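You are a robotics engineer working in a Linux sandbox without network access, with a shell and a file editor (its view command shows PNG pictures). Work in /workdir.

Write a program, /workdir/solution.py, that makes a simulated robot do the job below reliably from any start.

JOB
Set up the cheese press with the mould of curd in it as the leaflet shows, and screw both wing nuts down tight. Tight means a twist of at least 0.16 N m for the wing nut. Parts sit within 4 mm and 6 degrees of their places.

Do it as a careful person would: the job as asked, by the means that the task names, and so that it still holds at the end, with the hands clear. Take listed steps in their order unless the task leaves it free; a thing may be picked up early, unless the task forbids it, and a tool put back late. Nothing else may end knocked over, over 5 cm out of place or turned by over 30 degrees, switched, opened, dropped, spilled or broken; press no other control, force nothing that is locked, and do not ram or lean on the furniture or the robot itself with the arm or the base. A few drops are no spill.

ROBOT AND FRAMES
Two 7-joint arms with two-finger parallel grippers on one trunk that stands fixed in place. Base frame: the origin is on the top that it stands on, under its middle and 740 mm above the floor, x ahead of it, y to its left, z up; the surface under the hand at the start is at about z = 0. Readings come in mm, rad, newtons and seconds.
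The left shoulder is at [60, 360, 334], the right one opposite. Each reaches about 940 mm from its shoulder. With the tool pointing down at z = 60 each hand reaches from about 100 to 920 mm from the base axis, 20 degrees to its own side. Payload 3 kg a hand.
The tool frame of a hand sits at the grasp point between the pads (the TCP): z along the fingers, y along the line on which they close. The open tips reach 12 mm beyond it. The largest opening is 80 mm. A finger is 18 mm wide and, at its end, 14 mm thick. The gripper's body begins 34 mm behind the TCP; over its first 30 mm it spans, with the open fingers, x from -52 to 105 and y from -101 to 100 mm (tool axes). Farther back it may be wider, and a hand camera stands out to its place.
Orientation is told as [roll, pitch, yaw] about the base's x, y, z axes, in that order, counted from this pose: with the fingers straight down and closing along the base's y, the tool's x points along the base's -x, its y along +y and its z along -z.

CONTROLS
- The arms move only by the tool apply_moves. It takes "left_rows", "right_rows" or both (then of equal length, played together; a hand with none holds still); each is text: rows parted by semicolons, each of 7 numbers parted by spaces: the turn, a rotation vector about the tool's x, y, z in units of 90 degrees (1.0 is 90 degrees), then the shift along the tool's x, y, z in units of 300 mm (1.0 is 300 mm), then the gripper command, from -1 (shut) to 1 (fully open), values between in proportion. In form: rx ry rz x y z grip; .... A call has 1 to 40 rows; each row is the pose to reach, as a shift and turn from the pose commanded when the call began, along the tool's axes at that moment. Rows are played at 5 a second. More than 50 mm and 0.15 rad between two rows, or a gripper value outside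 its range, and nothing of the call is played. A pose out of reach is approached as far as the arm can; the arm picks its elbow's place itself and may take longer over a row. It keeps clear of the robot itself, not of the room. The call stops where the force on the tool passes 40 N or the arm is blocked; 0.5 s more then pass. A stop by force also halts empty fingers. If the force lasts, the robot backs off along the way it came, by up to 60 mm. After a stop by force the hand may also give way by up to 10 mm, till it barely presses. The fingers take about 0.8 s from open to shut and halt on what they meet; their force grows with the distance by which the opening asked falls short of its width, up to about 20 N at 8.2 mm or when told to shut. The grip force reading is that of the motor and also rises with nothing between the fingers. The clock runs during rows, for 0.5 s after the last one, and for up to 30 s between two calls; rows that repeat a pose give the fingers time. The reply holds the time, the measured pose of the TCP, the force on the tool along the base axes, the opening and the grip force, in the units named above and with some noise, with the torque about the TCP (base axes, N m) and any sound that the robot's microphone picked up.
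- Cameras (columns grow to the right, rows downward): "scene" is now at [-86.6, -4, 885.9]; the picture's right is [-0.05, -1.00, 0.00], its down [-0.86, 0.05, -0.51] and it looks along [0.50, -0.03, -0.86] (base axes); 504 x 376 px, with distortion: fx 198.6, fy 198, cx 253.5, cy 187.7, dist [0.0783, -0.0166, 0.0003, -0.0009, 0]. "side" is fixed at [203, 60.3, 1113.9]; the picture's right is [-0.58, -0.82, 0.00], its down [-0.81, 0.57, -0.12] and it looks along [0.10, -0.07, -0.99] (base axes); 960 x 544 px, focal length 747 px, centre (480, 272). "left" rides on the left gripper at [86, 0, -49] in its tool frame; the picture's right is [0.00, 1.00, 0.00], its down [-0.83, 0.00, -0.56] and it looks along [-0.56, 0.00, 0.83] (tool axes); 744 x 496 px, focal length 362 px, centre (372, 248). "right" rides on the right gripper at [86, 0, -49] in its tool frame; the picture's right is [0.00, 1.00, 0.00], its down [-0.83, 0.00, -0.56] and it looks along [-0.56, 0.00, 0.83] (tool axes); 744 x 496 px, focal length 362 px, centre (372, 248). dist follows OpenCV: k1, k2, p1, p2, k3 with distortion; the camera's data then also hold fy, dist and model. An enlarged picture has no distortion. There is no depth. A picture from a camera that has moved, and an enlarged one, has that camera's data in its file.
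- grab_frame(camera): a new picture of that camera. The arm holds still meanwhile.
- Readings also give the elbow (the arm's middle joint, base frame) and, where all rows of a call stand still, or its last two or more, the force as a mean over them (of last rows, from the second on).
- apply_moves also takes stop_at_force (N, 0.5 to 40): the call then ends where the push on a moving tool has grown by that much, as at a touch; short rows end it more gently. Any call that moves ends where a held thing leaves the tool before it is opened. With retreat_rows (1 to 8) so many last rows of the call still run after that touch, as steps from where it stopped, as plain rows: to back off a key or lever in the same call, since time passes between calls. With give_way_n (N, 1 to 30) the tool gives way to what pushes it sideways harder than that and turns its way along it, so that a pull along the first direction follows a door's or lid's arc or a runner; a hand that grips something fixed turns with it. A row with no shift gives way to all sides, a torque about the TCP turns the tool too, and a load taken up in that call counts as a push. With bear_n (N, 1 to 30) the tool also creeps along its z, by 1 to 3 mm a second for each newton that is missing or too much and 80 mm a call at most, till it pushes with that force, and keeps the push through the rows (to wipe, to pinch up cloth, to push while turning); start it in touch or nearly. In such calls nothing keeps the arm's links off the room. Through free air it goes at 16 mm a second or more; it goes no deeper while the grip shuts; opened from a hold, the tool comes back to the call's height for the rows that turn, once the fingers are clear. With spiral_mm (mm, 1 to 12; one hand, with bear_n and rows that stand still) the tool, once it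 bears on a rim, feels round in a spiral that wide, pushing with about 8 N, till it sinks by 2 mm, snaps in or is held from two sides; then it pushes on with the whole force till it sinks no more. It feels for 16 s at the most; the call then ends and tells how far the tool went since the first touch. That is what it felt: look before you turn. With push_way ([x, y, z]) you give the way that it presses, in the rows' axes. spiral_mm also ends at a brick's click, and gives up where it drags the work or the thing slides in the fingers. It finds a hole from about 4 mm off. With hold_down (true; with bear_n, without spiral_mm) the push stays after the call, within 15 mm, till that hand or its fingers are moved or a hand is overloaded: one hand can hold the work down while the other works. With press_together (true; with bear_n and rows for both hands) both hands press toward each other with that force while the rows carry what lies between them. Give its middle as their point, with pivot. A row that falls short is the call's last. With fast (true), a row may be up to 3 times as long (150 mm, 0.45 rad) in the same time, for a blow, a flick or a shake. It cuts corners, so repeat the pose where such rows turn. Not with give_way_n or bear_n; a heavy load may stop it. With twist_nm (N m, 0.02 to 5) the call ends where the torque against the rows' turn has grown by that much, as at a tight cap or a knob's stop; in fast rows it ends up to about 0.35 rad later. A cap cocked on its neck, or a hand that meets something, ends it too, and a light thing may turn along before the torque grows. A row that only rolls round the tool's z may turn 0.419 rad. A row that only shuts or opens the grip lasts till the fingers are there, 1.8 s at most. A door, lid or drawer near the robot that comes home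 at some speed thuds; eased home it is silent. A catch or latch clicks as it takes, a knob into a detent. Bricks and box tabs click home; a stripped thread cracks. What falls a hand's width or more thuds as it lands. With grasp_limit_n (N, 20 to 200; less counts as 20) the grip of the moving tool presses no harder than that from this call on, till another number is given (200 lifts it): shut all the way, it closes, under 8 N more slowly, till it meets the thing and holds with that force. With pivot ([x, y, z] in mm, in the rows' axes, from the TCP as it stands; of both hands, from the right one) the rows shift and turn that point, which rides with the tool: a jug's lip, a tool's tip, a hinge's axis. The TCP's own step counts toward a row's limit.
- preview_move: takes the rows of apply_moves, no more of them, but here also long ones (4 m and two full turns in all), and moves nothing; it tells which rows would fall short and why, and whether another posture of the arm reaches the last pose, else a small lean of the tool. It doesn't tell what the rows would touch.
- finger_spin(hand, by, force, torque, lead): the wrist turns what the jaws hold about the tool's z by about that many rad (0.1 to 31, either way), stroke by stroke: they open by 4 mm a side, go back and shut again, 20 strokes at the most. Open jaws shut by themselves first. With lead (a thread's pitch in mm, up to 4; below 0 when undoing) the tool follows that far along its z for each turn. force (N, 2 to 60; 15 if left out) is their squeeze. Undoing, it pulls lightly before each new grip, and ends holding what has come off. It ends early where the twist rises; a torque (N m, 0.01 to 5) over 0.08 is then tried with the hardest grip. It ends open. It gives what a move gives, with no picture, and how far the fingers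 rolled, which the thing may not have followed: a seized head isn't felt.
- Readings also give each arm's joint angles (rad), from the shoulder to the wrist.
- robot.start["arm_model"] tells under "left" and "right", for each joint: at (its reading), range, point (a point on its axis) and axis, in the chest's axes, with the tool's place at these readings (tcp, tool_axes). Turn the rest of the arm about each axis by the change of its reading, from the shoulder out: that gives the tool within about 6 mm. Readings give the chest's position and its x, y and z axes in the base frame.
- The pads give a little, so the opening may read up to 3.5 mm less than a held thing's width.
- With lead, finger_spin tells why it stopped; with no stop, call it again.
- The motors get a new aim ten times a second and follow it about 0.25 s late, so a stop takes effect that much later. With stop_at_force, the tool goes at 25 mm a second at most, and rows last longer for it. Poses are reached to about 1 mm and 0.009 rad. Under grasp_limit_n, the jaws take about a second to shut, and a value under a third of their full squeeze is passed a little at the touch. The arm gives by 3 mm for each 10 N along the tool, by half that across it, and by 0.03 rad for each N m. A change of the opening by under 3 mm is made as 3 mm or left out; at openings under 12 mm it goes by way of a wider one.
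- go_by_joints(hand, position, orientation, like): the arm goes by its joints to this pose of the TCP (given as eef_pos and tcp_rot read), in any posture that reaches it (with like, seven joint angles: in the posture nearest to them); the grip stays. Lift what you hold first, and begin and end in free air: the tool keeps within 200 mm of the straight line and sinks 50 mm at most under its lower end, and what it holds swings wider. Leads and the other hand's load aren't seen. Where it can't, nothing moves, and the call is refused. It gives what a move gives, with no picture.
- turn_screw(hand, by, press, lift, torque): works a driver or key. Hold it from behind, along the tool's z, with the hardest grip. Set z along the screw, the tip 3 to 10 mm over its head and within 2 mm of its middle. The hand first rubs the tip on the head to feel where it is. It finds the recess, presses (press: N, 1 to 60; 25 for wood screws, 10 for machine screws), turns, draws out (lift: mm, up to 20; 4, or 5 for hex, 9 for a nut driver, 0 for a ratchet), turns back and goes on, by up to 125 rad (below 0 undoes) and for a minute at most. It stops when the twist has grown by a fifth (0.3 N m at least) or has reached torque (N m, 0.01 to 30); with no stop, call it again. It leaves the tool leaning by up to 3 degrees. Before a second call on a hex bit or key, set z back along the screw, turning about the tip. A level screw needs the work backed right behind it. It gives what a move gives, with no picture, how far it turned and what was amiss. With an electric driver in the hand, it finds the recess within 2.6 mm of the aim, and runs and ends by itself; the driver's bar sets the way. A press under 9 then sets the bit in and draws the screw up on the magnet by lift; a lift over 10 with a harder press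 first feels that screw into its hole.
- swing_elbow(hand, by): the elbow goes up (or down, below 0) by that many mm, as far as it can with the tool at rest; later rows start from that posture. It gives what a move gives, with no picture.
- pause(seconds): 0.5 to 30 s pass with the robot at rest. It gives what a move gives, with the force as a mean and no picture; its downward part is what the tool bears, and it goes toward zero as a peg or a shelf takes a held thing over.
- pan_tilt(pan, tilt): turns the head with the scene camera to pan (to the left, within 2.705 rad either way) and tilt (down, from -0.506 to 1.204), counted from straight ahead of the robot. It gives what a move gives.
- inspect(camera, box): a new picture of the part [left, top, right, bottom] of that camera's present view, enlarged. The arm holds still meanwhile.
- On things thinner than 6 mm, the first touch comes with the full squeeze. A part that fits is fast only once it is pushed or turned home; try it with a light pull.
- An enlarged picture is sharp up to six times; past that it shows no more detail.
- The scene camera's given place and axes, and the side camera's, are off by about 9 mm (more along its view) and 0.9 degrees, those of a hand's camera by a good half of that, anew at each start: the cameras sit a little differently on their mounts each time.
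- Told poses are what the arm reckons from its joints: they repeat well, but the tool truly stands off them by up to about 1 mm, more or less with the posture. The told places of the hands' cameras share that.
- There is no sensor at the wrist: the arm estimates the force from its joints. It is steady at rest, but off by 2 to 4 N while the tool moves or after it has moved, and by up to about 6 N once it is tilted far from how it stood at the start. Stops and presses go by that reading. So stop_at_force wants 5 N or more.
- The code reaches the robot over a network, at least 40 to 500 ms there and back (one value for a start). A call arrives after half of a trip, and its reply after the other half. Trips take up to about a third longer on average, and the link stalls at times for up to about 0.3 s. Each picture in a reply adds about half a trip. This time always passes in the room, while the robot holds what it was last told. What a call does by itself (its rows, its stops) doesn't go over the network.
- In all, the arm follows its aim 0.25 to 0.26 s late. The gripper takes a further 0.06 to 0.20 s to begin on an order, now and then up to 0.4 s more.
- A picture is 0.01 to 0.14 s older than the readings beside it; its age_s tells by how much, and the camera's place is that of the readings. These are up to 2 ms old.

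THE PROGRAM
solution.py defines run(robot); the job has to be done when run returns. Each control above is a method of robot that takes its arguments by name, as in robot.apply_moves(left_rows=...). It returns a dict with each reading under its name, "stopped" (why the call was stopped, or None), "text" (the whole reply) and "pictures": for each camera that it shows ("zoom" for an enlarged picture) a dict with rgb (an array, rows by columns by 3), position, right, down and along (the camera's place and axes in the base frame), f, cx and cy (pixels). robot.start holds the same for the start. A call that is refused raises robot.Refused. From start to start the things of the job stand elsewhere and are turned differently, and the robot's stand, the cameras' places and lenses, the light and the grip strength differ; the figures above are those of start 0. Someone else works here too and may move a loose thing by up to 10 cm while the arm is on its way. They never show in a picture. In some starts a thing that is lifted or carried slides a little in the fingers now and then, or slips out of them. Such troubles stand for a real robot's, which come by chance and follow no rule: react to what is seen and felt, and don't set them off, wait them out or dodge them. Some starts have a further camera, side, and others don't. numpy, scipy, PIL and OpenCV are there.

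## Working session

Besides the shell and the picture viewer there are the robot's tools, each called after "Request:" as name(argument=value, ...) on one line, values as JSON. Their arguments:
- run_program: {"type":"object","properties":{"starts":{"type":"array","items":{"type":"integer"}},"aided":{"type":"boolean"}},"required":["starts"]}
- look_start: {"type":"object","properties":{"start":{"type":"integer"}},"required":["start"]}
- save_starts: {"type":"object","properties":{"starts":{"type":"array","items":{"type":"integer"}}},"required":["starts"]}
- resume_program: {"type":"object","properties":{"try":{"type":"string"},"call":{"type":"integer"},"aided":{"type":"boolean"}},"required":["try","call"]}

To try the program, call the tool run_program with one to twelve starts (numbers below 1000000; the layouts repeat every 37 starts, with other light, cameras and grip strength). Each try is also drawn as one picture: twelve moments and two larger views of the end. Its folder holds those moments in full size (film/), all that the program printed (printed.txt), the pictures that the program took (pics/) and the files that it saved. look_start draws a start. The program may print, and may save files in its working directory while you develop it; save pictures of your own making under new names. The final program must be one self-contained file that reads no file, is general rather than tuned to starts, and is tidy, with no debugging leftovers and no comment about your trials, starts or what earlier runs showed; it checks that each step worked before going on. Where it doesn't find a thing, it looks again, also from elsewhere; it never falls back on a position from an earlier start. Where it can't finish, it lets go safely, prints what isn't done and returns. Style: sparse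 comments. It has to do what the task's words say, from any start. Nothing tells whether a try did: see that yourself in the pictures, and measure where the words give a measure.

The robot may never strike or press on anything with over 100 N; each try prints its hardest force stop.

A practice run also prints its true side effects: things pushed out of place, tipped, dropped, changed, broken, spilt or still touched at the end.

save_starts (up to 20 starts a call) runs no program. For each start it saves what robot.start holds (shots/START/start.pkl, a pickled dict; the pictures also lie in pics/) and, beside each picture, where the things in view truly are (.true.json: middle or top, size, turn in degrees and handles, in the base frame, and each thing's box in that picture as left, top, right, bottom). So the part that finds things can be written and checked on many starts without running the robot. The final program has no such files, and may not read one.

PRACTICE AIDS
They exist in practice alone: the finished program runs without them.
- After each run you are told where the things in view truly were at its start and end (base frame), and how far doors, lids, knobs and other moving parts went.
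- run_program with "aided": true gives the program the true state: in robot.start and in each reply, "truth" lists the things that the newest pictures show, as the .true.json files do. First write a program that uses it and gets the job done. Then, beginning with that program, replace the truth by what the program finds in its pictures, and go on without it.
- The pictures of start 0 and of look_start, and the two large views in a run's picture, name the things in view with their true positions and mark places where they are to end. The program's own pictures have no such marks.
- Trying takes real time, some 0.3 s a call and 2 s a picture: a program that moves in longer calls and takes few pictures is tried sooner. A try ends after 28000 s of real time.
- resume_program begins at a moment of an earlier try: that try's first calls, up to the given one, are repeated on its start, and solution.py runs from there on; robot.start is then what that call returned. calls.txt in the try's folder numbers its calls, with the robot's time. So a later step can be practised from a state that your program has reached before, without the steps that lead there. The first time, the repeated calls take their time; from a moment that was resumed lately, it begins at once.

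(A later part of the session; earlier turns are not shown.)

```bash
cd /workdir && ls && cat build.sh && wc -l src/*
```

```text
build.sh
dev.py
devlib.py
devtail.py
devvis.py
dims.py
ed.py
exp.sh
extra_small.py
fake.py
kin0.py
lg.sh
lsstarts.py
meas.py
mont.py
ortho.py
p_offline.py
pics
pt.sh
q.py
rs.sh
runs
shots
solution.py
sph0.py
src
start0
surveys
v
#!/bin/bash
# build.sh            dev build;  build.sh final;  build.sh RUN STEP  (resume build; prints the call number)
cd /workdir
if [ "$1" = final ]; then cat src/[a-z]_*.py | grep -v '#dev$' | sed 's/  #final$//' > solution.py; exit; fi
cat src/[a-z]_*.py devtail.py | grep -v '#final$' > solution.py
if [ -n "$2" ]; then echo "RESUME='$(base64 -w0 runs/$1/state$2.pkl)'" >> solution.py
 python3 -c "import pickle;print('time',pickle.load(open('runs/$1/state$2.pkl','rb'))['time'])"; fi
[ -f extra.py ] && cat extra.py >> solution.py; true
   212 src/a_kin.py
   226 src/b_shapes.py
   155 src/c_parts.py
   423 src/d_vision.py
   398 src/e_arm.py
   150 src/f_room.py
   226 src/g_plan.py
   520 src/h_job.py
  2310 total
```

```bash
cd /workdir && cat src/a_kin.py src/b_shapes.py
```

```text
"""Sets up the cheese press as the leaflet shows and tightens both wing nuts.

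Lengths are in mm, poses are 4x4 matrices in the base frame.
"""
import itertools
from contextlib import suppress

import cv2
import numpy as np
from scipy import ndimage
from scipy.linalg import block_diag
from scipy.optimize import least_squares
from scipy.sparse.csgraph import dijkstra
from scipy.spatial.distance import cdist
from scipy.spatial.transform import Rotation

PI = np.pi
EX, EY, EZ = np.eye(3)
DOWN = np.diag([-1.0, 1.0, -1.0])


class Failed(Exception):
    pass


# ---------------------------------------------------------------- geometry

def unit(v):
    v = np.asarray(v, float)
    return v / np.maximum(np.linalg.norm(v, axis=-1, keepdims=True), 1e-12)


def norm(v):
    return np.linalg.norm(v, axis=-1)


def turn(vector):
    return Rotation.from_rotvec(np.asarray(vector, float)).as_matrix()


def rotvec(R):
    return Rotation.from_matrix(R).as_rotvec()


def pose(p=(0, 0, 0), R=np.eye(3)):
    T = np.eye(4)
    T[:3, :3], T[:3, 3] = R, p
    return T


def spin(axis, angle):
    return pose(R=turn(np.asarray(axis) * angle))


def inv(T):
    return pose(-T[:3, :3].T @ T[:3, 3], T[:3, :3].T)


def moved(T, by):
    return pose(T[:3, 3] + by, T[:3, :3])


def apply(T, points):
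    return np.asarray(points, float) @ T[:3, :3].T + T[:3, 3]


def spread(poses, points):
    """Points carried by each of a stack of poses."""
    return points @ poses[..., :3, :3].swapaxes(-1, -2) + poses[..., None, :3, 3]


def axes(z, y):
    z = unit(z)
    x = unit(np.cross(y, z))
    return np.column_stack([x, np.cross(z, x), z])


def level_axes(T):
    """A pose's axes, turned about its z until its y lies level."""
    return axes(T[:3, 2], np.cross(T[:3, 2], EZ) + 1e-6 * T[:3, 1])


def swing(a, b):
    """The least rotation that takes one direction to another."""
    axis = np.cross(a, b)
    return turn(unit(axis) * np.arctan2(norm(axis), a @ b))


def heading(angle):
    angle = np.asarray(angle, float)
    return np.stack([np.cos(angle), np.sin(angle), 0 * angle], -1)


def wrap(angle, period=2 * PI):
    return (angle + period / 2) % period - period / 2


def between(A, B, t):
    w = rotvec(A[:3, :3].T @ B[:3, :3])
    return pose(A[:3, 3] + t * (B[:3, 3] - A[:3, 3]), A[:3, :3] @ turn(w * t))


def hops(stops, count):
    return [a + (b - a) * k / count for a, b in zip(stops, stops[1:]) for k in range(count)]


def gap(A, B):
    return norm(A[:3, 3] - B[:3, 3]), norm(rotvec(A[:3, :3].T @ B[:3, :3]))


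# -------------------------------------------------------------- kinematics

LINK_A = [0, 0, 0, 82.5, -82.5, 0, 88]
LINK_D = [0, 0, 316, 0, 384, 0, 0]
LINK_TWIST = [0, -1, 1, 1, -1, 1, 1]
FLANGE = pose((0, 0, 207), np.diag([-1.0, -1.0, 1.0]))
JOINT_SIGN = {"left": np.array([-1, 1, -1, -1, -1, -1, -1.0]),
              "right": np.array([1, 1, 1, -1, 1, -1, 1.0])}
JOINT_ZERO = np.array([0, 0, 0, 0, 0, PI, 0])


def link_step(i, q):
    c, s = np.cos(q), np.sin(q)
    sa = LINK_TWIST[i]
    ca = 1 - abs(sa)
    T = np.zeros(np.shape(q) + (4, 4))
    T[..., 0, 0], T[..., 0, 1], T[..., 0, 3] = c, -s, LINK_A[i]
    T[..., 1, 0], T[..., 1, 1], T[..., 1, 2], T[..., 1, 3] = s * ca, c * ca, -sa, -sa * LINK_D[i]
    T[..., 2, 0], T[..., 2, 1], T[..., 2, 2], T[..., 2, 3] = s * sa, c * sa, ca, ca * LINK_D[i]
    T[..., 3, 3] = 1
    return T


class Chain:
    """Kinematics of one arm."""

    def __init__(self, side, start):
        model = start["arm_model"][side]
        self.sign = JOINT_SIGN[side]
        self.shoulder = np.add(model["point"][0], start["chest position"])
        ends = self.from_reading(np.array(model["range"]).T)
        self.low, self.high = ends.min(0), ends.max(0)

    def from_reading(self, reading):
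        return self.sign * np.asarray(reading, float) + JOINT_ZERO

    def to_reading(self, q):
        return (q - JOINT_ZERO) * self.sign

    def frames(self, q):
        """The seven link frames and the tool frame."""
        T, out = pose(self.shoulder), []
        for i in range(7):
            T = T @ link_step(i, q[..., i])
            out.append(T)
        return out + [T @ FLANGE]

    def tool(self, q):
        return self.frames(q)[-1]

    def slack(self, q):
        return np.minimum(q - self.low, self.high - q).min(-1)

    def postures(self, tools, step=0.12, slack=0.08):
        """All postures for a stack of tool poses, and the index of the pose of each."""
        tools = np.reshape(tools, (-1, 4, 4))
        last = np.arange(self.low[6] + slack, self.high[6] - slack, step)
        T6 = (tools @ inv(FLANGE))[:, None] @ np.linalg.inv(link_step(6, last))
        v = np.einsum("...ji,...j->...i", T6[..., :3, :3], self.shoulder - T6[..., :3, 3])
        a, upper, fore = LINK_A[3], LINK_D[2], LINK_D[4]
        k = complex(upper * fore - a * a, a * (upper + fore))
        c = ((v ** 2).sum(-1) - upper ** 2 - fore ** 2 - 2 * a * a) / (2 * abs(k))
        q4 = -np.angle(k) - np.arccos(np.clip(c, -1, 1))
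        vx = a - upper * np.sin(q4) - a * np.cos(q4)
        vy = a * np.sin(q4) - upper * np.cos(q4) - fore
        i, j = np.nonzero((abs(c) < 1) & (abs(v[..., 2]) < vx) & (q4 > self.low[3] + slack))
        v, q4, vx, vy, T6 = v[i, j], q4[i, j], vx[i, j], vy[i, j], T6[i, j]
        first = np.arcsin(v[:, 2] / vx)
        found = []
        for q5 in (first, wrap(PI - first)):
            q6 = np.arctan2(vy, vx * np.cos(q5)) - np.arctan2(v[:, 1], v[:, 0])
            q6 = wrap(q6 - 1.9) + 1.9
            lower = (link_step(3, q4) @ link_step(4, q5) @ link_step(5, q6))[:, :3, :3]
            R = T6[:, :3, :3] @ lower.transpose(0, 2, 1)
            for s in (1, -1):
                found.append(np.column_stack([
                    np.arctan2(s * R[:, 1, 2], s * R[:, 0, 2]), s * np.arccos(np.clip(R[:, 2, 2], -1, 1)),
                    np.arctan2(s * R[:, 2, 1], -s * R[:, 2, 0]), q4, q5, q6, last[j]]))
        q, index = np.concatenate(found), np.tile(i, 4)
        ok = self.slack(q) >= slack
        return q[ok], index[ok]

    def jacobian(self, q):
        frames = self.frames(q)
        z = np.stack([T[..., :3, 2] for T in frames[:7]], -2)
        arm = frames[7][..., None, :3, 3] - np.stack([T[..., :3, 3] for T in frames[:7]], -2)
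        return np.concatenate([np.cross(z, arm) / 1000, z], -1).swapaxes(-1, -2), frames[7]

    def follow(self, q, tools, shares=(1 / 3, 1 / 2, 1, 1)):
        """The postures that the least joint motion from q gives at the tool poses, and by how much they miss."""
        for share in (*shares, None):
            J, T = self.jacobian(q)
            swing = np.cross(T[..., :3, :3], tools[..., :3, :3], axis=-2).sum(-1) / 2
            error = np.concatenate([(tools[..., :3, 3] - T[..., :3, 3]) / 1000, swing], -1)
            if share is None:
                return q, norm(error) * 1000
            Jt = J.swapaxes(-1, -2)
            q = q + share * (Jt @ np.linalg.solve(J @ Jt + 1e-5 * np.eye(6), error[..., None]))[..., 0]

    def self_motion(self, q):
        """The direction in which the joints can move with the tool at rest."""
        return np.linalg.svd(self.jacobian(q)[0])[2][..., -1, :]


# ------------------------------------------------------------------ shapes

class Solid:
    """A convex outline drawn out from z0 to z1, with round holes (x, y, radius) through it."""

    def __init__(self, z0, z1, holes=(), frame=None):
        self.z0, self.z1, self.holes, self.frame = z0, z1, holes, frame
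        self.back = None if frame is None else inv(frame)

    def local(self, points):
        return points if self.frame is None else apply(self.back, points)

    def distance(self, points):
        P = self.local(points)
        a = self.flat_distance(P[..., :2])
        for x, y, r in self.holes:
            a = np.maximum(a, r - np.hypot(P[..., 0] - x, P[..., 1] - y))
        b = np.maximum(self.z0 - P[..., 2], P[..., 2] - self.z1)
        return np.minimum(np.maximum(a, b), 0) + np.hypot(np.maximum(a, 0), np.maximum(b, 0))

    def pierced(self, points, eye):
        """How far each line of sight from a point to the eye runs inside the solid."""
        P = self.local(points)
        D = self.local(eye) - P
        length = norm(D)
        D = D / length[:, None] + 1e-9
        a, b = (self.z0 - P[:, 2]) / D[:, 2], (self.z1 - P[:, 2]) / D[:, 2]
        near, far = self.flat_span(P[:, :2], D[:, :2])
        near = np.maximum(np.maximum(near, np.minimum(a, b)), 0)
        far = np.minimum(np.minimum(far, np.maximum(a, b)), length)
        inside = np.maximum(far - near, 0)
        for x, y, r in self.holes:
            a, b = circle_span(P[:, :2] - (x, y), D[:, :2], r)
            inside -= np.maximum(np.minimum(far, b) - np.maximum(near, a), 0)
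        return inside

    def edges(self, eye, spacing):
        """Points and tangents of all edges and outlines, as seen from the eye."""
        found = self.own_edges(self.local(eye), spacing)
        for x, y, r in self.holes:
            found += [circle_edge(x, y, z, r, spacing) for z in (self.z0, self.z1)]
        P, D = (np.concatenate(a) for a in zip(*found))
        return (P, D) if self.frame is None else (apply(self.frame, P), D @ self.frame[:3, :3].T)

    def corners(self):
        P = np.array([(x, y, z) for x, y in self.outline for z in (self.z0, self.z1)])
        return P if self.frame is None else apply(self.frame, P)


def circle_span(P, D, radius):
    a, b = (D ** 2).sum(1), (P * D).sum(1)
    root = np.sqrt(np.maximum(b * b - a * ((P ** 2).sum(1) - radius ** 2), 0))
    return (-b - root) / a, (-b + root) / a


def circle_edge(x, y, z, radius, spacing):
    angle = np.linspace(0, 2 * PI, max(int(2 * PI * radius / spacing), 14), endpoint=False)
    return heading(angle) * radius + (x, y, z), heading(angle + PI / 2)


def line_edge(a, b, spacing):
    a, b = np.asarray(a, float), np.asarray(b, float)
    n = max(int(norm(b - a) / spacing), 1)
    return a + np.outer((np.arange(n) + 0.5) / n, b - a), np.tile(unit(b - a), (n, 1))


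class Cylinder(Solid):
    def __init__(self, radius, z0, z1, bore=0, at=(0, 0)):
        super().__init__(z0, z1, [(*at, bore)] if bore else [])
        self.radius, self.at = radius, np.array(at, float)
        self.outline = heading(np.arange(16) * PI / 8)[:, :2] * radius + at

    def flat_distance(self, P):
        return norm(P - self.at) - self.radius

    def flat_span(self, P, D):
        return circle_span(P - self.at, D, self.radius - 0.02)

    def own_edges(self, eye, spacing):
        found = [circle_edge(*self.at, z, self.radius, spacing) for z in (self.z0, self.z1)]
        v = eye[:2] - self.at
        if norm(v) > self.radius and self.z1 - self.z0 > 2:
            for side in (1, -1):
                p = self.at + self.radius * heading(
                    np.arctan2(v[1], v[0]) + side * np.arccos(self.radius / norm(v)))[:2]
                found.append(line_edge((*p, self.z0), (*p, self.z1), spacing))
        return found


class Prism(Solid):
    def __init__(self, outline, z0, z1, holes=(), frame=None):
        super().__init__(z0, z1, holes, frame)
        self.outline = np.array(outline, float)
        side = unit(np.roll(self.outline, -1, 0) - self.outline)
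        self.normals = np.column_stack([side[:, 1], -side[:, 0]])
        self.offsets = (self.normals * self.outline).sum(1)

    def flat_distance(self, P):
        return (P @ self.normals.T - self.offsets).max(-1)

    def flat_span(self, P, D):
        rate = D @ self.normals.T
        t = (self.offsets - 0.01 - P @ self.normals.T) / rate
        return np.where(rate < 0, t, -np.inf).max(1), np.where(rate > 0, t, np.inf).min(1)

    def own_edges(self, eye, spacing):
        found = []
        for a, b in zip(self.outline, np.roll(self.outline, -1, 0)):
            found += [line_edge((*a, z), (*b, z), spacing) for z in (self.z0, self.z1)]
            found.append(line_edge((*a, self.z0), (*a, self.z1), spacing))
        return found


class Coil(Cylinder):
    """A coil spring: a tube to the touch, a wound wire to the eye."""

    def __init__(self, radius, wire, turns):
        """turns gives the wire's height after so many turns from its middle."""
        counts, heights = np.array(turns).T
        super().__init__(radius + wire, 0, heights[0] + heights[-1], radius - wire)
        t = np.arange(counts[0], counts[-1], 1 / 36)
        self.wire = wire
        self.line = heading(2 * PI * t) * radius + np.outer(np.interp(t, counts, heights), EZ)
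        self.core = Balls(self.line, np.full(len(t), 0.85 * wire))

    def pierced(self, points, eye):
        return self.core.hides(points, eye) * 1.0

    def edges(self, eye, spacing):
        skip = max(int(spacing / norm(self.line[1] - self.line[0])), 1)
        P, D = self.line[::skip], unit(np.gradient(self.line, axis=0))[::skip]
        side = unit(np.cross(D, P - eye)) * self.wire
        return np.vstack([P + side, P - side]), np.vstack([D, D])


def box(x0, x1, y0, y1, z0, z1, holes=()):
    return Prism([(x0, y0), (x1, y0), (x1, y1), (x0, y1)], z0, z1, holes)


class Model:
    """A rigid body made of solids."""

    def __init__(self, solids):
        self.solids = solids
        self.corners = np.concatenate([s.corners() for s in solids])
        self.low, self.high = self.corners.min(0), self.corners.max(0)
        self.middle = (self.low + self.high) / 2
        self.reach = norm(self.corners - self.middle).max()
        self.height = self.low[2] + self.high[2]

    def distance(self, points):
        return np.min([s.distance(points) for s in self.solids], 0)

    def hides(self, points, eye):
        return sum(s.pierced(points, eye) for s in self.solids) > 0.25

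    def edges(self, eye, spacing):
        P, D = (np.concatenate(a) for a in zip(*[s.edges(eye, spacing) for s in self.solids]))
        seen = ~self.hides(P, eye)
        return P[seen], D[seen]


class Thing:
    """A model at a pose. It can serve as a solid of a larger model."""

    def __init__(self, model, T=np.eye(4)):
        self.model, self.T, self.back = model, T, inv(T)
        self.middle = apply(T, model.middle)
        self.low, self.high = self.corners().min(0), self.corners().max(0)

    def corners(self):
        return apply(self.T, self.model.corners)

    def distance(self, points):
        return self.model.distance(apply(self.back, points))

    def pierced(self, points, eye):
        sight, off = points.mean(0) - eye, self.middle - eye
        nearest = unit(sight) * np.clip(off @ unit(sight), 0, norm(sight))
        if norm(off - nearest) > self.model.reach + norm(points - points.mean(0)).max():
            return np.zeros(len(points))
        return self.model.hides(apply(self.back, points), apply(self.back, eye)) * 1.0

    def hides(self, points, eye):
        return self.pierced(points, eye) > 0

    def edges(self, eye, spacing):
        P, D = self.model.edges(apply(self.back, eye), spacing)
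        return apply(self.T, P), D @ self.T[:3, :3].T

    def carried(self, T):
        return Thing(self.model, T @ self.T)


class Balls:
    """A body made of spheres."""

    def __init__(self, centres, radii):
        self.centres, self.radii = centres, radii
        self.low, self.high = (centres - radii[:, None]).min(0), (centres + radii[:, None]).max(0)

    def distance(self, points):
        return (cdist(points, self.centres) - self.radii).min(1)

    def hides(self, points, eye):
        way, off = unit(eye - points), self.centres - eye
        ahead = -way @ off.T
        return ((ahead > 0) & (ahead < norm(points - eye)[:, None])
                & ((off ** 2).sum(1) - ahead ** 2 < self.radii ** 2)).any(1)


def clearance(obstacles, centres, radii, enough=40):
    """The least gap between any obstacle and each set of spheres."""
    points = centres.reshape(-1, 3)
    radii = np.broadcast_to(radii, centres.shape[:-1]).ravel()
    gaps = np.full(len(points), float(enough))
    low, high = (points - (radii + enough)[:, None]).T, (points + (radii + enough)[:, None]).T
    for thing in obstacles:
        near = np.arange(len(points))
        for k in (2, 1, 0):
            near = near[(low[k, near] < thing.high[k]) & (high[k, near] > thing.low[k])]
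        if len(near):
            gaps[near] = np.minimum(gaps[near], thing.distance(points[near]) - radii[near])
    return gaps.reshape(centres.shape[:-1]).min(-1)
```

```bash
cd /workdir && cat src/c_parts.py src/f_room.py
```

```text
# ------------------------------------------------------------------- parts

UPRIGHT, ON_SIDE = np.eye(3), turn(EX * PI / 2)


class Grasp:
    """A tool pose on a part, the opening at which the pads meet it, and the opening to come and go with.

    Where room is short the hand comes shifted or askew, and the closing fingers draw the part into place.
    """

    def __init__(self, T, width, ajar, cost, final, entry=None, wide=None):
        self.T, self.width, self.ajar, self.cost, self.final = T, width, ajar, cost, final
        self.inside = ajar < width
        self.entry, self.wide = T if entry is None else entry, min(wide or ajar, 80)


def shifted(holds, shift):
    return [Grasp(g.T, g.width, g.ajar, g.cost + 1.5, g.final, g.T @ pose(EY * side), g.ajar + 2 * shift)
            for g in holds for side in (shift, -shift)]


def askew(holds, height):
    """Grasps that swing a lying roll round a point on its axis."""
    pivot = pose(EZ * height)
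    return [Grasp(g.T, g.width, g.ajar, g.cost + 1.5, g.final, pivot @ spin(EX, angle) @ inv(pivot) @ g.T, g.ajar + 7)
            for g in holds for angle in (0.4, -0.4)]


def grasps(at, width, ajar, pitches=(0,), backs=(0,), cost=0.0, frame=np.eye(4), final=True):
    """Grasps that close along y with the pads' middle at a point, pitched (degrees) and drawn back (mm).

    A final grasp is one with which the part may be put into the press.
    """
    return [Grasp(frame @ pose(at, turn(EY * np.radians(pitch)) @ DOWN) @ pose((0, 0, -3 - back)), width, ajar,
                  cost + min(max(pitch / 50, -pitch / 35), 1.2) + back / 15, final and -52 < pitch < 72)
            for pitch in pitches for back in backs]


def end_grasps(length, ajar, backs):
    """Grasps that close along the axis of a part that lies on its side."""
    frame = pose((0, 0, length / 2)) @ spin(EX, PI / 2)
    return grasps((0, 0, 0), length, ajar, (0, 7.5), backs, 1, frame, False)


class Part(Model):
    """A kind of loose part: its shape and colour, how it may lie, and how it may be held."""

    def __init__(self, name, colour, solids, holds=(), turns=24, flips=False, rests=(UPRIGHT,), raised=0, tilt=0.1,
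                 stays_level=False, play=1.6):
        super().__init__(solids)
        self.name, self.colour, self.rests, self.raised, self.tilt = name, colour, rests, raised, tilt
        self.holds, self.stays_level = sorted(holds, key=lambda grasp: grasp.cost), stays_level
        self.round, self.play = turns > 2, play
        self.turns = np.array([spin(EZ, 2 * PI * k / turns) for k in range(turns)])
        self.flip = pose((0, 0, self.height), turn(EX * PI)) if flips else None
        self.alike = np.vstack([self.turns, self.flip @ self.turns]) if flips else self.turns
        half = (self.high - self.low) / 2
        count = 1 if half[0] < 3 * half[1] else 7
        centres = self.middle + np.outer(np.linspace(-1, 1, count), EX) * (half[0] - half[0] / count)
        self.cover = np.column_stack([centres, np.full(count, cdist(self.corners, centres).min(1).max())])
        points = np.random.default_rng(0).uniform(self.low, self.high, (2000, 3))
        self.body = points[self.distance(points) < 0][:90]
        self.level = self.body[:, 2].mean() + raised

    def apart(self, A, B):
        """How far any point of the part has to go from one pose to another that looks the same."""
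        if self.round:
            ends = np.outer((self.middle[2] - self.reach, self.middle[2] + self.reach), EZ)
        else:
            ends = self.corners
        return norm(spread(A @ self.alike, ends) - apply(B, ends)).max(1).min()

    def nearest_alike(self, T, near, spins=False):
        """Of the poses at which the part looks as it does at T, the one nearest to another pose."""
        if not (self.round or spins):
            return min(T @ self.alike, key=lambda option: gap(option, near)[1])
        if self.flip is not None and T[:3, 2] @ near[:3, 2] < 0:
            T = T @ self.flip
        return pose(T[:3, 3], swing(near[:3, 2], T[:3, 2]) @ near[:3, :3])


SWEEP, FREE_RUN, PITCH = 4.3, 24, 1.5
ROD_AT, ROD_TOP, ROD_RADIUS, BASE_TOP, MAT_TOP = 95, 245, 5, 30.5, 12
LEANS = (0, 15, -15, 30, -25, 42, 51, 58)
STEEP = (-40, -50, -60, 66, 78, 90)


def bar(half_width, z0, z1, bore):
    return [box(-113, 113, -half_width, half_width, z0, z1, [(x, 0, bore) for x in (-ROD_AT, ROD_AT)])]


MAT = Part("mat", "mat", [box(-154.5, 154.5, -419.6, 419.6, 1.4, 10.6)], turns=2, tilt=1e-4)
FRAME = Part("frame", "red wood", [box(-120, 120, -75, 75, 1, 28.7), Cylinder(71.5, 28.7, 35.3, 67)]
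             + [Cylinder(4.9, 28.7, ROD_TOP - 0.8, at=(x, 0)) for x in (-ROD_AT, ROD_AT)], turns=2, tilt=0.02)
THREAD = Model([Cylinder(4, -0.01, 0), Cylinder(5, -29.6, -2.3)])
DISH = Part("whey dish", "blue", [Cylinder(65.9, 0.8, 23.2, 62.1), Cylinder(62.2, 0.8, 5.7)],
            [g for y in (-64, 64) for g in grasps((0, y, 18.5), 4, 20, LEANS, (0, 4))], stays_level=True)
DRAIN = Part("drain plate", "white", [Cylinder(60.5, 0.5, 7.7), Cylinder(54.5, 7.7, 21.5, 50.9)],
             grasps((0, 0, 19), 73.6, 58) + grasps((0, 0, 20), 73.6, 58, LEANS[1:6], (3,), 0.5), stays_level=True)
MOULD = Part("mould", "curd or white", [Cylinder(50.1, 0.4, 84.6, 46.7), Cylinder(46.8, 0.4, 63)],
             grasps((0, 0, 77), 65.8, 48) + grasps((0, 0, 78), 65.8, 48, LEANS[1:6], (1,), 0.5), stays_level=True)
FOLLOWER = Part("follower", "green", [Cylinder(46, 0.6, 9.7), Cylinder(24.4, 9.7, 27.4, 20.8)],
                grasps((0, 0, 21), 48.4, 57, LEANS + (62,), (0, 4, 8)))
PUSHER = Part("pusher", "pale wood", [Cylinder(20, 0.9, 54.1)],
              grasps((0, 0, 42), 39.8, 56, LEANS + STEEP, (0, 7)) + end_grasps(55, 70, (0,)),
              flips=True, rests=(UPRIGHT, ON_SIDE))


def bar_holds(z, width, backs):
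    """Grasps toward one end of a bar, so that the camera sees the hole there; and some in its middle."""
    spots = [(-14, 28, 0), (-10, 40, 0.2), (-19, 16, 0.4), (-26, 4, 0.8), (-30, -10, 1), (-34, 28, 0.6), (-42, 14, 1.2),
             (-48, 0, 1.8), (-52, 28, 1.8)]
    holds = [g for x, pitch, cost in spots for g in grasps((x, 0, z), width, width + 14, (pitch,), backs, cost)]
    holds += grasps((0, 0, z), width, width + 14, LEANS[:4], backs, final=False)
    return holds + shifted(holds, 13)


def spring_holds():
    """By one end, round the middle, or end to end."""
    middle = grasps((0, 0, 16), 19, 34, (-70, -58, -45, 70, 80, 90), (6,), 0.3, final=False)
    middle += grasps((0, 0, 16), 19, 34, (-45, -39), (10,), 0.8, final=False)
    return grasps((0, 0, 25), 19, 34, LEANS + STEEP, (0, 6)) + end_grasps(32, 46, (2, 5, 8)) + middle + askew(middle, 16)


def nut_holds():
    """By the wings' tips, by one wing, or by the two faces of the hub."""
    tips = grasps((0, 0, 15.5), 49.5, 64, range(-170, 181, 10), (2, 6, 9), frame=spin(EZ, PI / 2), final=False)
    wing = [g for x in (-17, 17) for g in grasps((x, 0, 19), 4.3, 20, LEANS, (4,), 0.7, final=False)]
    faces = [g for side in (PI / 2, -PI / 2) for g in grasps(
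        (0, 0, 0), 12, 26, range(-40, 41, 10), (3, 8, 13.5), 1, pose((0, 0, 6)) @ spin(EX, side), False)]
    return grasps((0, 0, 17), 49.5, 64, frame=spin(EZ, PI / 2)) + tips + wing + faces + shifted(faces, 12)


WOODEN_BAR = Part("wooden bar", "pale wood", bar(20, 0.3, 17.7, 5.7), bar_holds(13, 40, (0,)),
                  turns=2, flips=True, raised=7, tilt=0.05)
METAL_BAR = Part("metal bar", "steel", bar(14.1, 0.4, 7.6, 5.9), bar_holds(4, 28, (2, 8)),
                 turns=2, flips=True, raised=7, tilt=0.05)
WASHER = Part("washer", "black", [Cylinder(11.9, 0.5, 6.5, 5.5)], grasps((0, 0, 3.5), 24, 38, LEANS, (3, 7.5)),
              flips=True, raised=6, tilt=0.05, play=1.0)
SPRING = Part("spring", "red", [Coil(8.05, 1.47, [(-3.25, 1.45), (-2.25, 4.6), (2.25, 27.4), (3.25, 30.55)])],
              spring_holds(), flips=True, rests=(UPRIGHT, ON_SIDE))
WING = [(9, 2.7), (13.5, 2.7), (24.8, 11.8), (24.8, 21.6), (18.6, 23.8), (9, 12)]
NUT = Part("wing nut", "brass", [Cylinder(9.5, 0.5, 11.5, 5.3)]
           + [Prism(WING, -2.15, 2.15, frame=spin(EZ, angle) @ spin(EX, PI / 2)) for angle in (0, PI)],
           nut_holds(),
           turns=2, rests=(UPRIGHT, turn(EX * PI), turn(EX * 2.4), *[turn(EY * a) @ ON_SIDE for a in (0, 0.37, -0.37)]))

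# The leaflet's order: each part, its place along the frame, and how far above its foot the next one sits.
STEPS = [(DISH, 0, 5.5), (DRAIN, 0, 8), (MOULD, 0, 55), (FOLLOWER, 0, 10), (PUSHER, 0, 55), (WOODEN_BAR, 0, 18),
         (WASHER, ROD_AT, 7), (WASHER, -ROD_AT, 7), (SPRING, ROD_AT, 32), (SPRING, -ROD_AT, 32), (METAL_BAR, 0, 8),
         (WASHER, ROD_AT, 7), (WASHER, -ROD_AT, 7), (NUT, ROD_AT, 0), (NUT, -ROD_AT, 0)]
TIGHTENING = (14, 13, 14)


# ---------------------------------------------------------------- the room

def block(*bounds, at=np.eye(4)):
    return Thing(Model([box(*bounds)]), at)


def robot_stand(arms):
    """The arms' feet, as wide as the robot keeps clear of them, and the camera mast between them."""
    stand = [Thing(Model([Cylinder(62, 0, 170), Cylinder(60, 0, 800, at=(-10, 0))]))]
    foot = Model([Cylinder(96, 0, 85), Cylinder(84, 0, 185), box(-155, 20, -95, 95, 0, 120)])
    return stand + [Thing(foot, pose(arm.chain.shoulder * (1, 1, 0))) for arm in arms]


def leaflet(views, mat):
    """The leaflet's board, which leans back behind the mat."""
    slope = mat.T @ pose((MAT.high[0] + 3, 0, 0), turn(EY * 0.42))
    along = np.arange(-900, 900, 5.0)
    points = np.stack(np.meshgrid([15], along, np.arange(20, 90, 10), indexing="ij"), -1)[0]
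    white = share("white or steel", apply(slope, points), views).mean(1)
    middle = along[np.argmax(ndimage.uniform_filter1d(white, 88))]
    return block(0, 120, middle - 245, middle + 245, -20, 345, at=slope)


def rests_under(parts):
    """The blocks under the bars and the rail under the washers."""
    raised = [thing for thing in parts if thing.model.raised and thing.low[2] > MAT_TOP + 5]
    found = [block(x - 8, x + 8, -25, 25, MAT_TOP, MAT_TOP + 10, at=pose(thing.middle * (1, 1, 0), level(thing.T)))
             for thing in raised if thing.model is not WASHER for x in (-50, 50)]
    for a, b in itertools.combinations([thing.middle * (1, 1, 0) for thing in raised if thing.model is WASHER], 2):
        if norm(b - a) < 60:
            found.append(block(-7.5, 7.5, -22, norm(b - a) + 22, MAT_TOP, MAT_TOP + 8, at=pose(a, axes(EZ, b - a))))
    return found


def level(T):
    return turn(EZ * np.arctan2(T[1, 0], T[0, 0]))


# Where the left camera stands and looks (x, y) during a survey, and its roll; mirrored on the right.
SURVEY = [((250, 60, 450), (330, 60), -0.5), ((400, 170, 440), (340, 230), -1.2), ((320, 310, 450), (330, 310), 0),
          ((400, 470, 440), (330, 400), 1.2), ((260, 550, 450), (330, 520), 0.4)]
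BY_SIZE = (MOULD, DISH, DRAIN, FOLLOWER, WOODEN_BAR, METAL_BAR, PUSHER, WASHER, SPRING, NUT)


class Room:
    """The robot, the furniture, the loose parts, and the press with what is stacked in it."""

    def __init__(self, robot):
        self.robot, self.readings = robot, robot.start
        self.arms = [Arm(self, side) for side in ("left", "right")]
        self.stand = robot_stand(self.arms)
        self.furniture = [block(130, 900, -900, 900, -50, 262), block(650, 900, -900, 900, 0, 900)]
        self.mat = self.frame = None
        self.loose, self.stacked = [], []
        self.shifts = itertools.cycle([(0, 0, 0), (40, 50, 30), (-30, -40, 60)])

    def press(self):
        return [self.frame] + [thing.carried(self.frame.T) for thing in self.stacked] if self.frame else []

    def things(self, without=None):
        return [thing for thing in self.loose if thing is not without] + self.press()

    def fixtures(self, without=None):
        return self.stand + self.furniture + self.things(without)

    def obstacles(self, arm, without=None, parked=False):
        return self.fixtures(without) + [arm.other.body(self.park_posture(arm.other) if parked else None)]

    def park_posture(self, arm):
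        return np.array([0.85 * np.sign(arm.chain.shoulder[1]), -0.55, 0, -2.15, 0, 1.6, 0])

    def is_parked(self, arm):
        return abs(arm.q - self.park_posture(arm)).max() < 0.3

    def park(self, arm):
        if not self.is_parked(arm):
            self.travel(arm, self.park_posture(arm))

    def travel(self, arm, goal):
        arm.travel(goal, self.obstacles(arm))

    def draw_back(self):
        for arm in self.arms:
            x, y, z = arm.T[:3, 3]
            arm.move(pose((min(x, 470), y, max(z, 390)), arm.T[:3, :3]), speed=120)

    def view_from(self, arm, eye, at, roll):
        camera = pose(eye, axes(np.subtract(at, eye), turn(EZ * roll) @ EX))
        _, _, q = arm.best_leg(np.array([[camera @ inv(arm.camera.mount)]]), np.zeros(1), self.obstacles(arm))
        if q is None or arm.clearance(q[None], self.obstacles(arm), arm.riders())[0] < 15:
            return []
        with suppress(Setback):
            self.travel(arm, q)
        return [arm.look()]

    def survey(self):
        """Pictures of the whole table, each time from other places."""
        views, shift = [], next(self.shifts)
        for arm in self.arms:
            self.park(arm.other)
            arm.grip(80)
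            side = np.sign(arm.chain.shoulder[1])
            for eye, (x, y), roll in SURVEY:
                views += self.view_from(arm, np.add(eye, shift) * (1, side, 1), (x, side * y, 0), side * roll)
        return views

    def take_in(self):
        """Calibrates the cameras on the mat and the larger parts, and maps the table."""
        self.draw_back()
        views, cameras = self.survey(), [arm.camera for arm in self.arms]
        marks = [Thing(MAT, pose(mat.middle * (1, 1, 0), level(mat.T @ spin(EZ, PI * (mat.T[0, 0] < 0)))))
                 for mat in find(MAT, views, None, doubt=5)]
        if not marks:
            raise Setback("the mat wasn't found")
        for camera in cameras:
            camera.balance(views, marks[0])
        board = leaflet(views, marks[0])
        for part in (FRAME, DISH, DRAIN, FOLLOWER, WOODEN_BAR):
            marks += find(part, views, marks[0], others=marks[1:], avoid=self.stand + [board], doubt=4)
        for doubt in (8, 2):
            marks = calibrate(cameras, views, marks, doubt)
        self.mat = marks[0]
        self.find_frame(views)
        self.furniture = [block(-400, 1000, -1200, 1200, -50, 0), board,
                          block(-155, 155, -420, 420, -10, MAT_TOP, at=self.mat.T),
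                          block(365, 900, -1200, 1200, 0, 1100, at=self.mat.T)]
        self.list_parts(views, [step[0] for step in STEPS])
        self.furniture += rests_under(self.loose)

    def find_frame(self, views):
        found = find(FRAME, views, self.mat, avoid=self.stand)
        if not found:
            raise Setback("the frame wasn't found")
        self.set_frame(found[0].T)

    def set_frame(self, T):
        if self.frame and T[:3, 0] @ self.frame.T[:3, 0] < 0:
            T = T @ spin(EZ, PI)
        self.frame = Thing(FRAME, T)

    def find(self, part, views, count=1, near=None, without=None):
        return find(part, views, self.mat, count, near, self.things(without), self.stand + self.furniture[1:2])

    def list_parts(self, views, wanted):
        self.loose = []
        for part in BY_SIZE:
            if part in wanted:
                self.loose += self.find(part, views, wanted.count(part))
```

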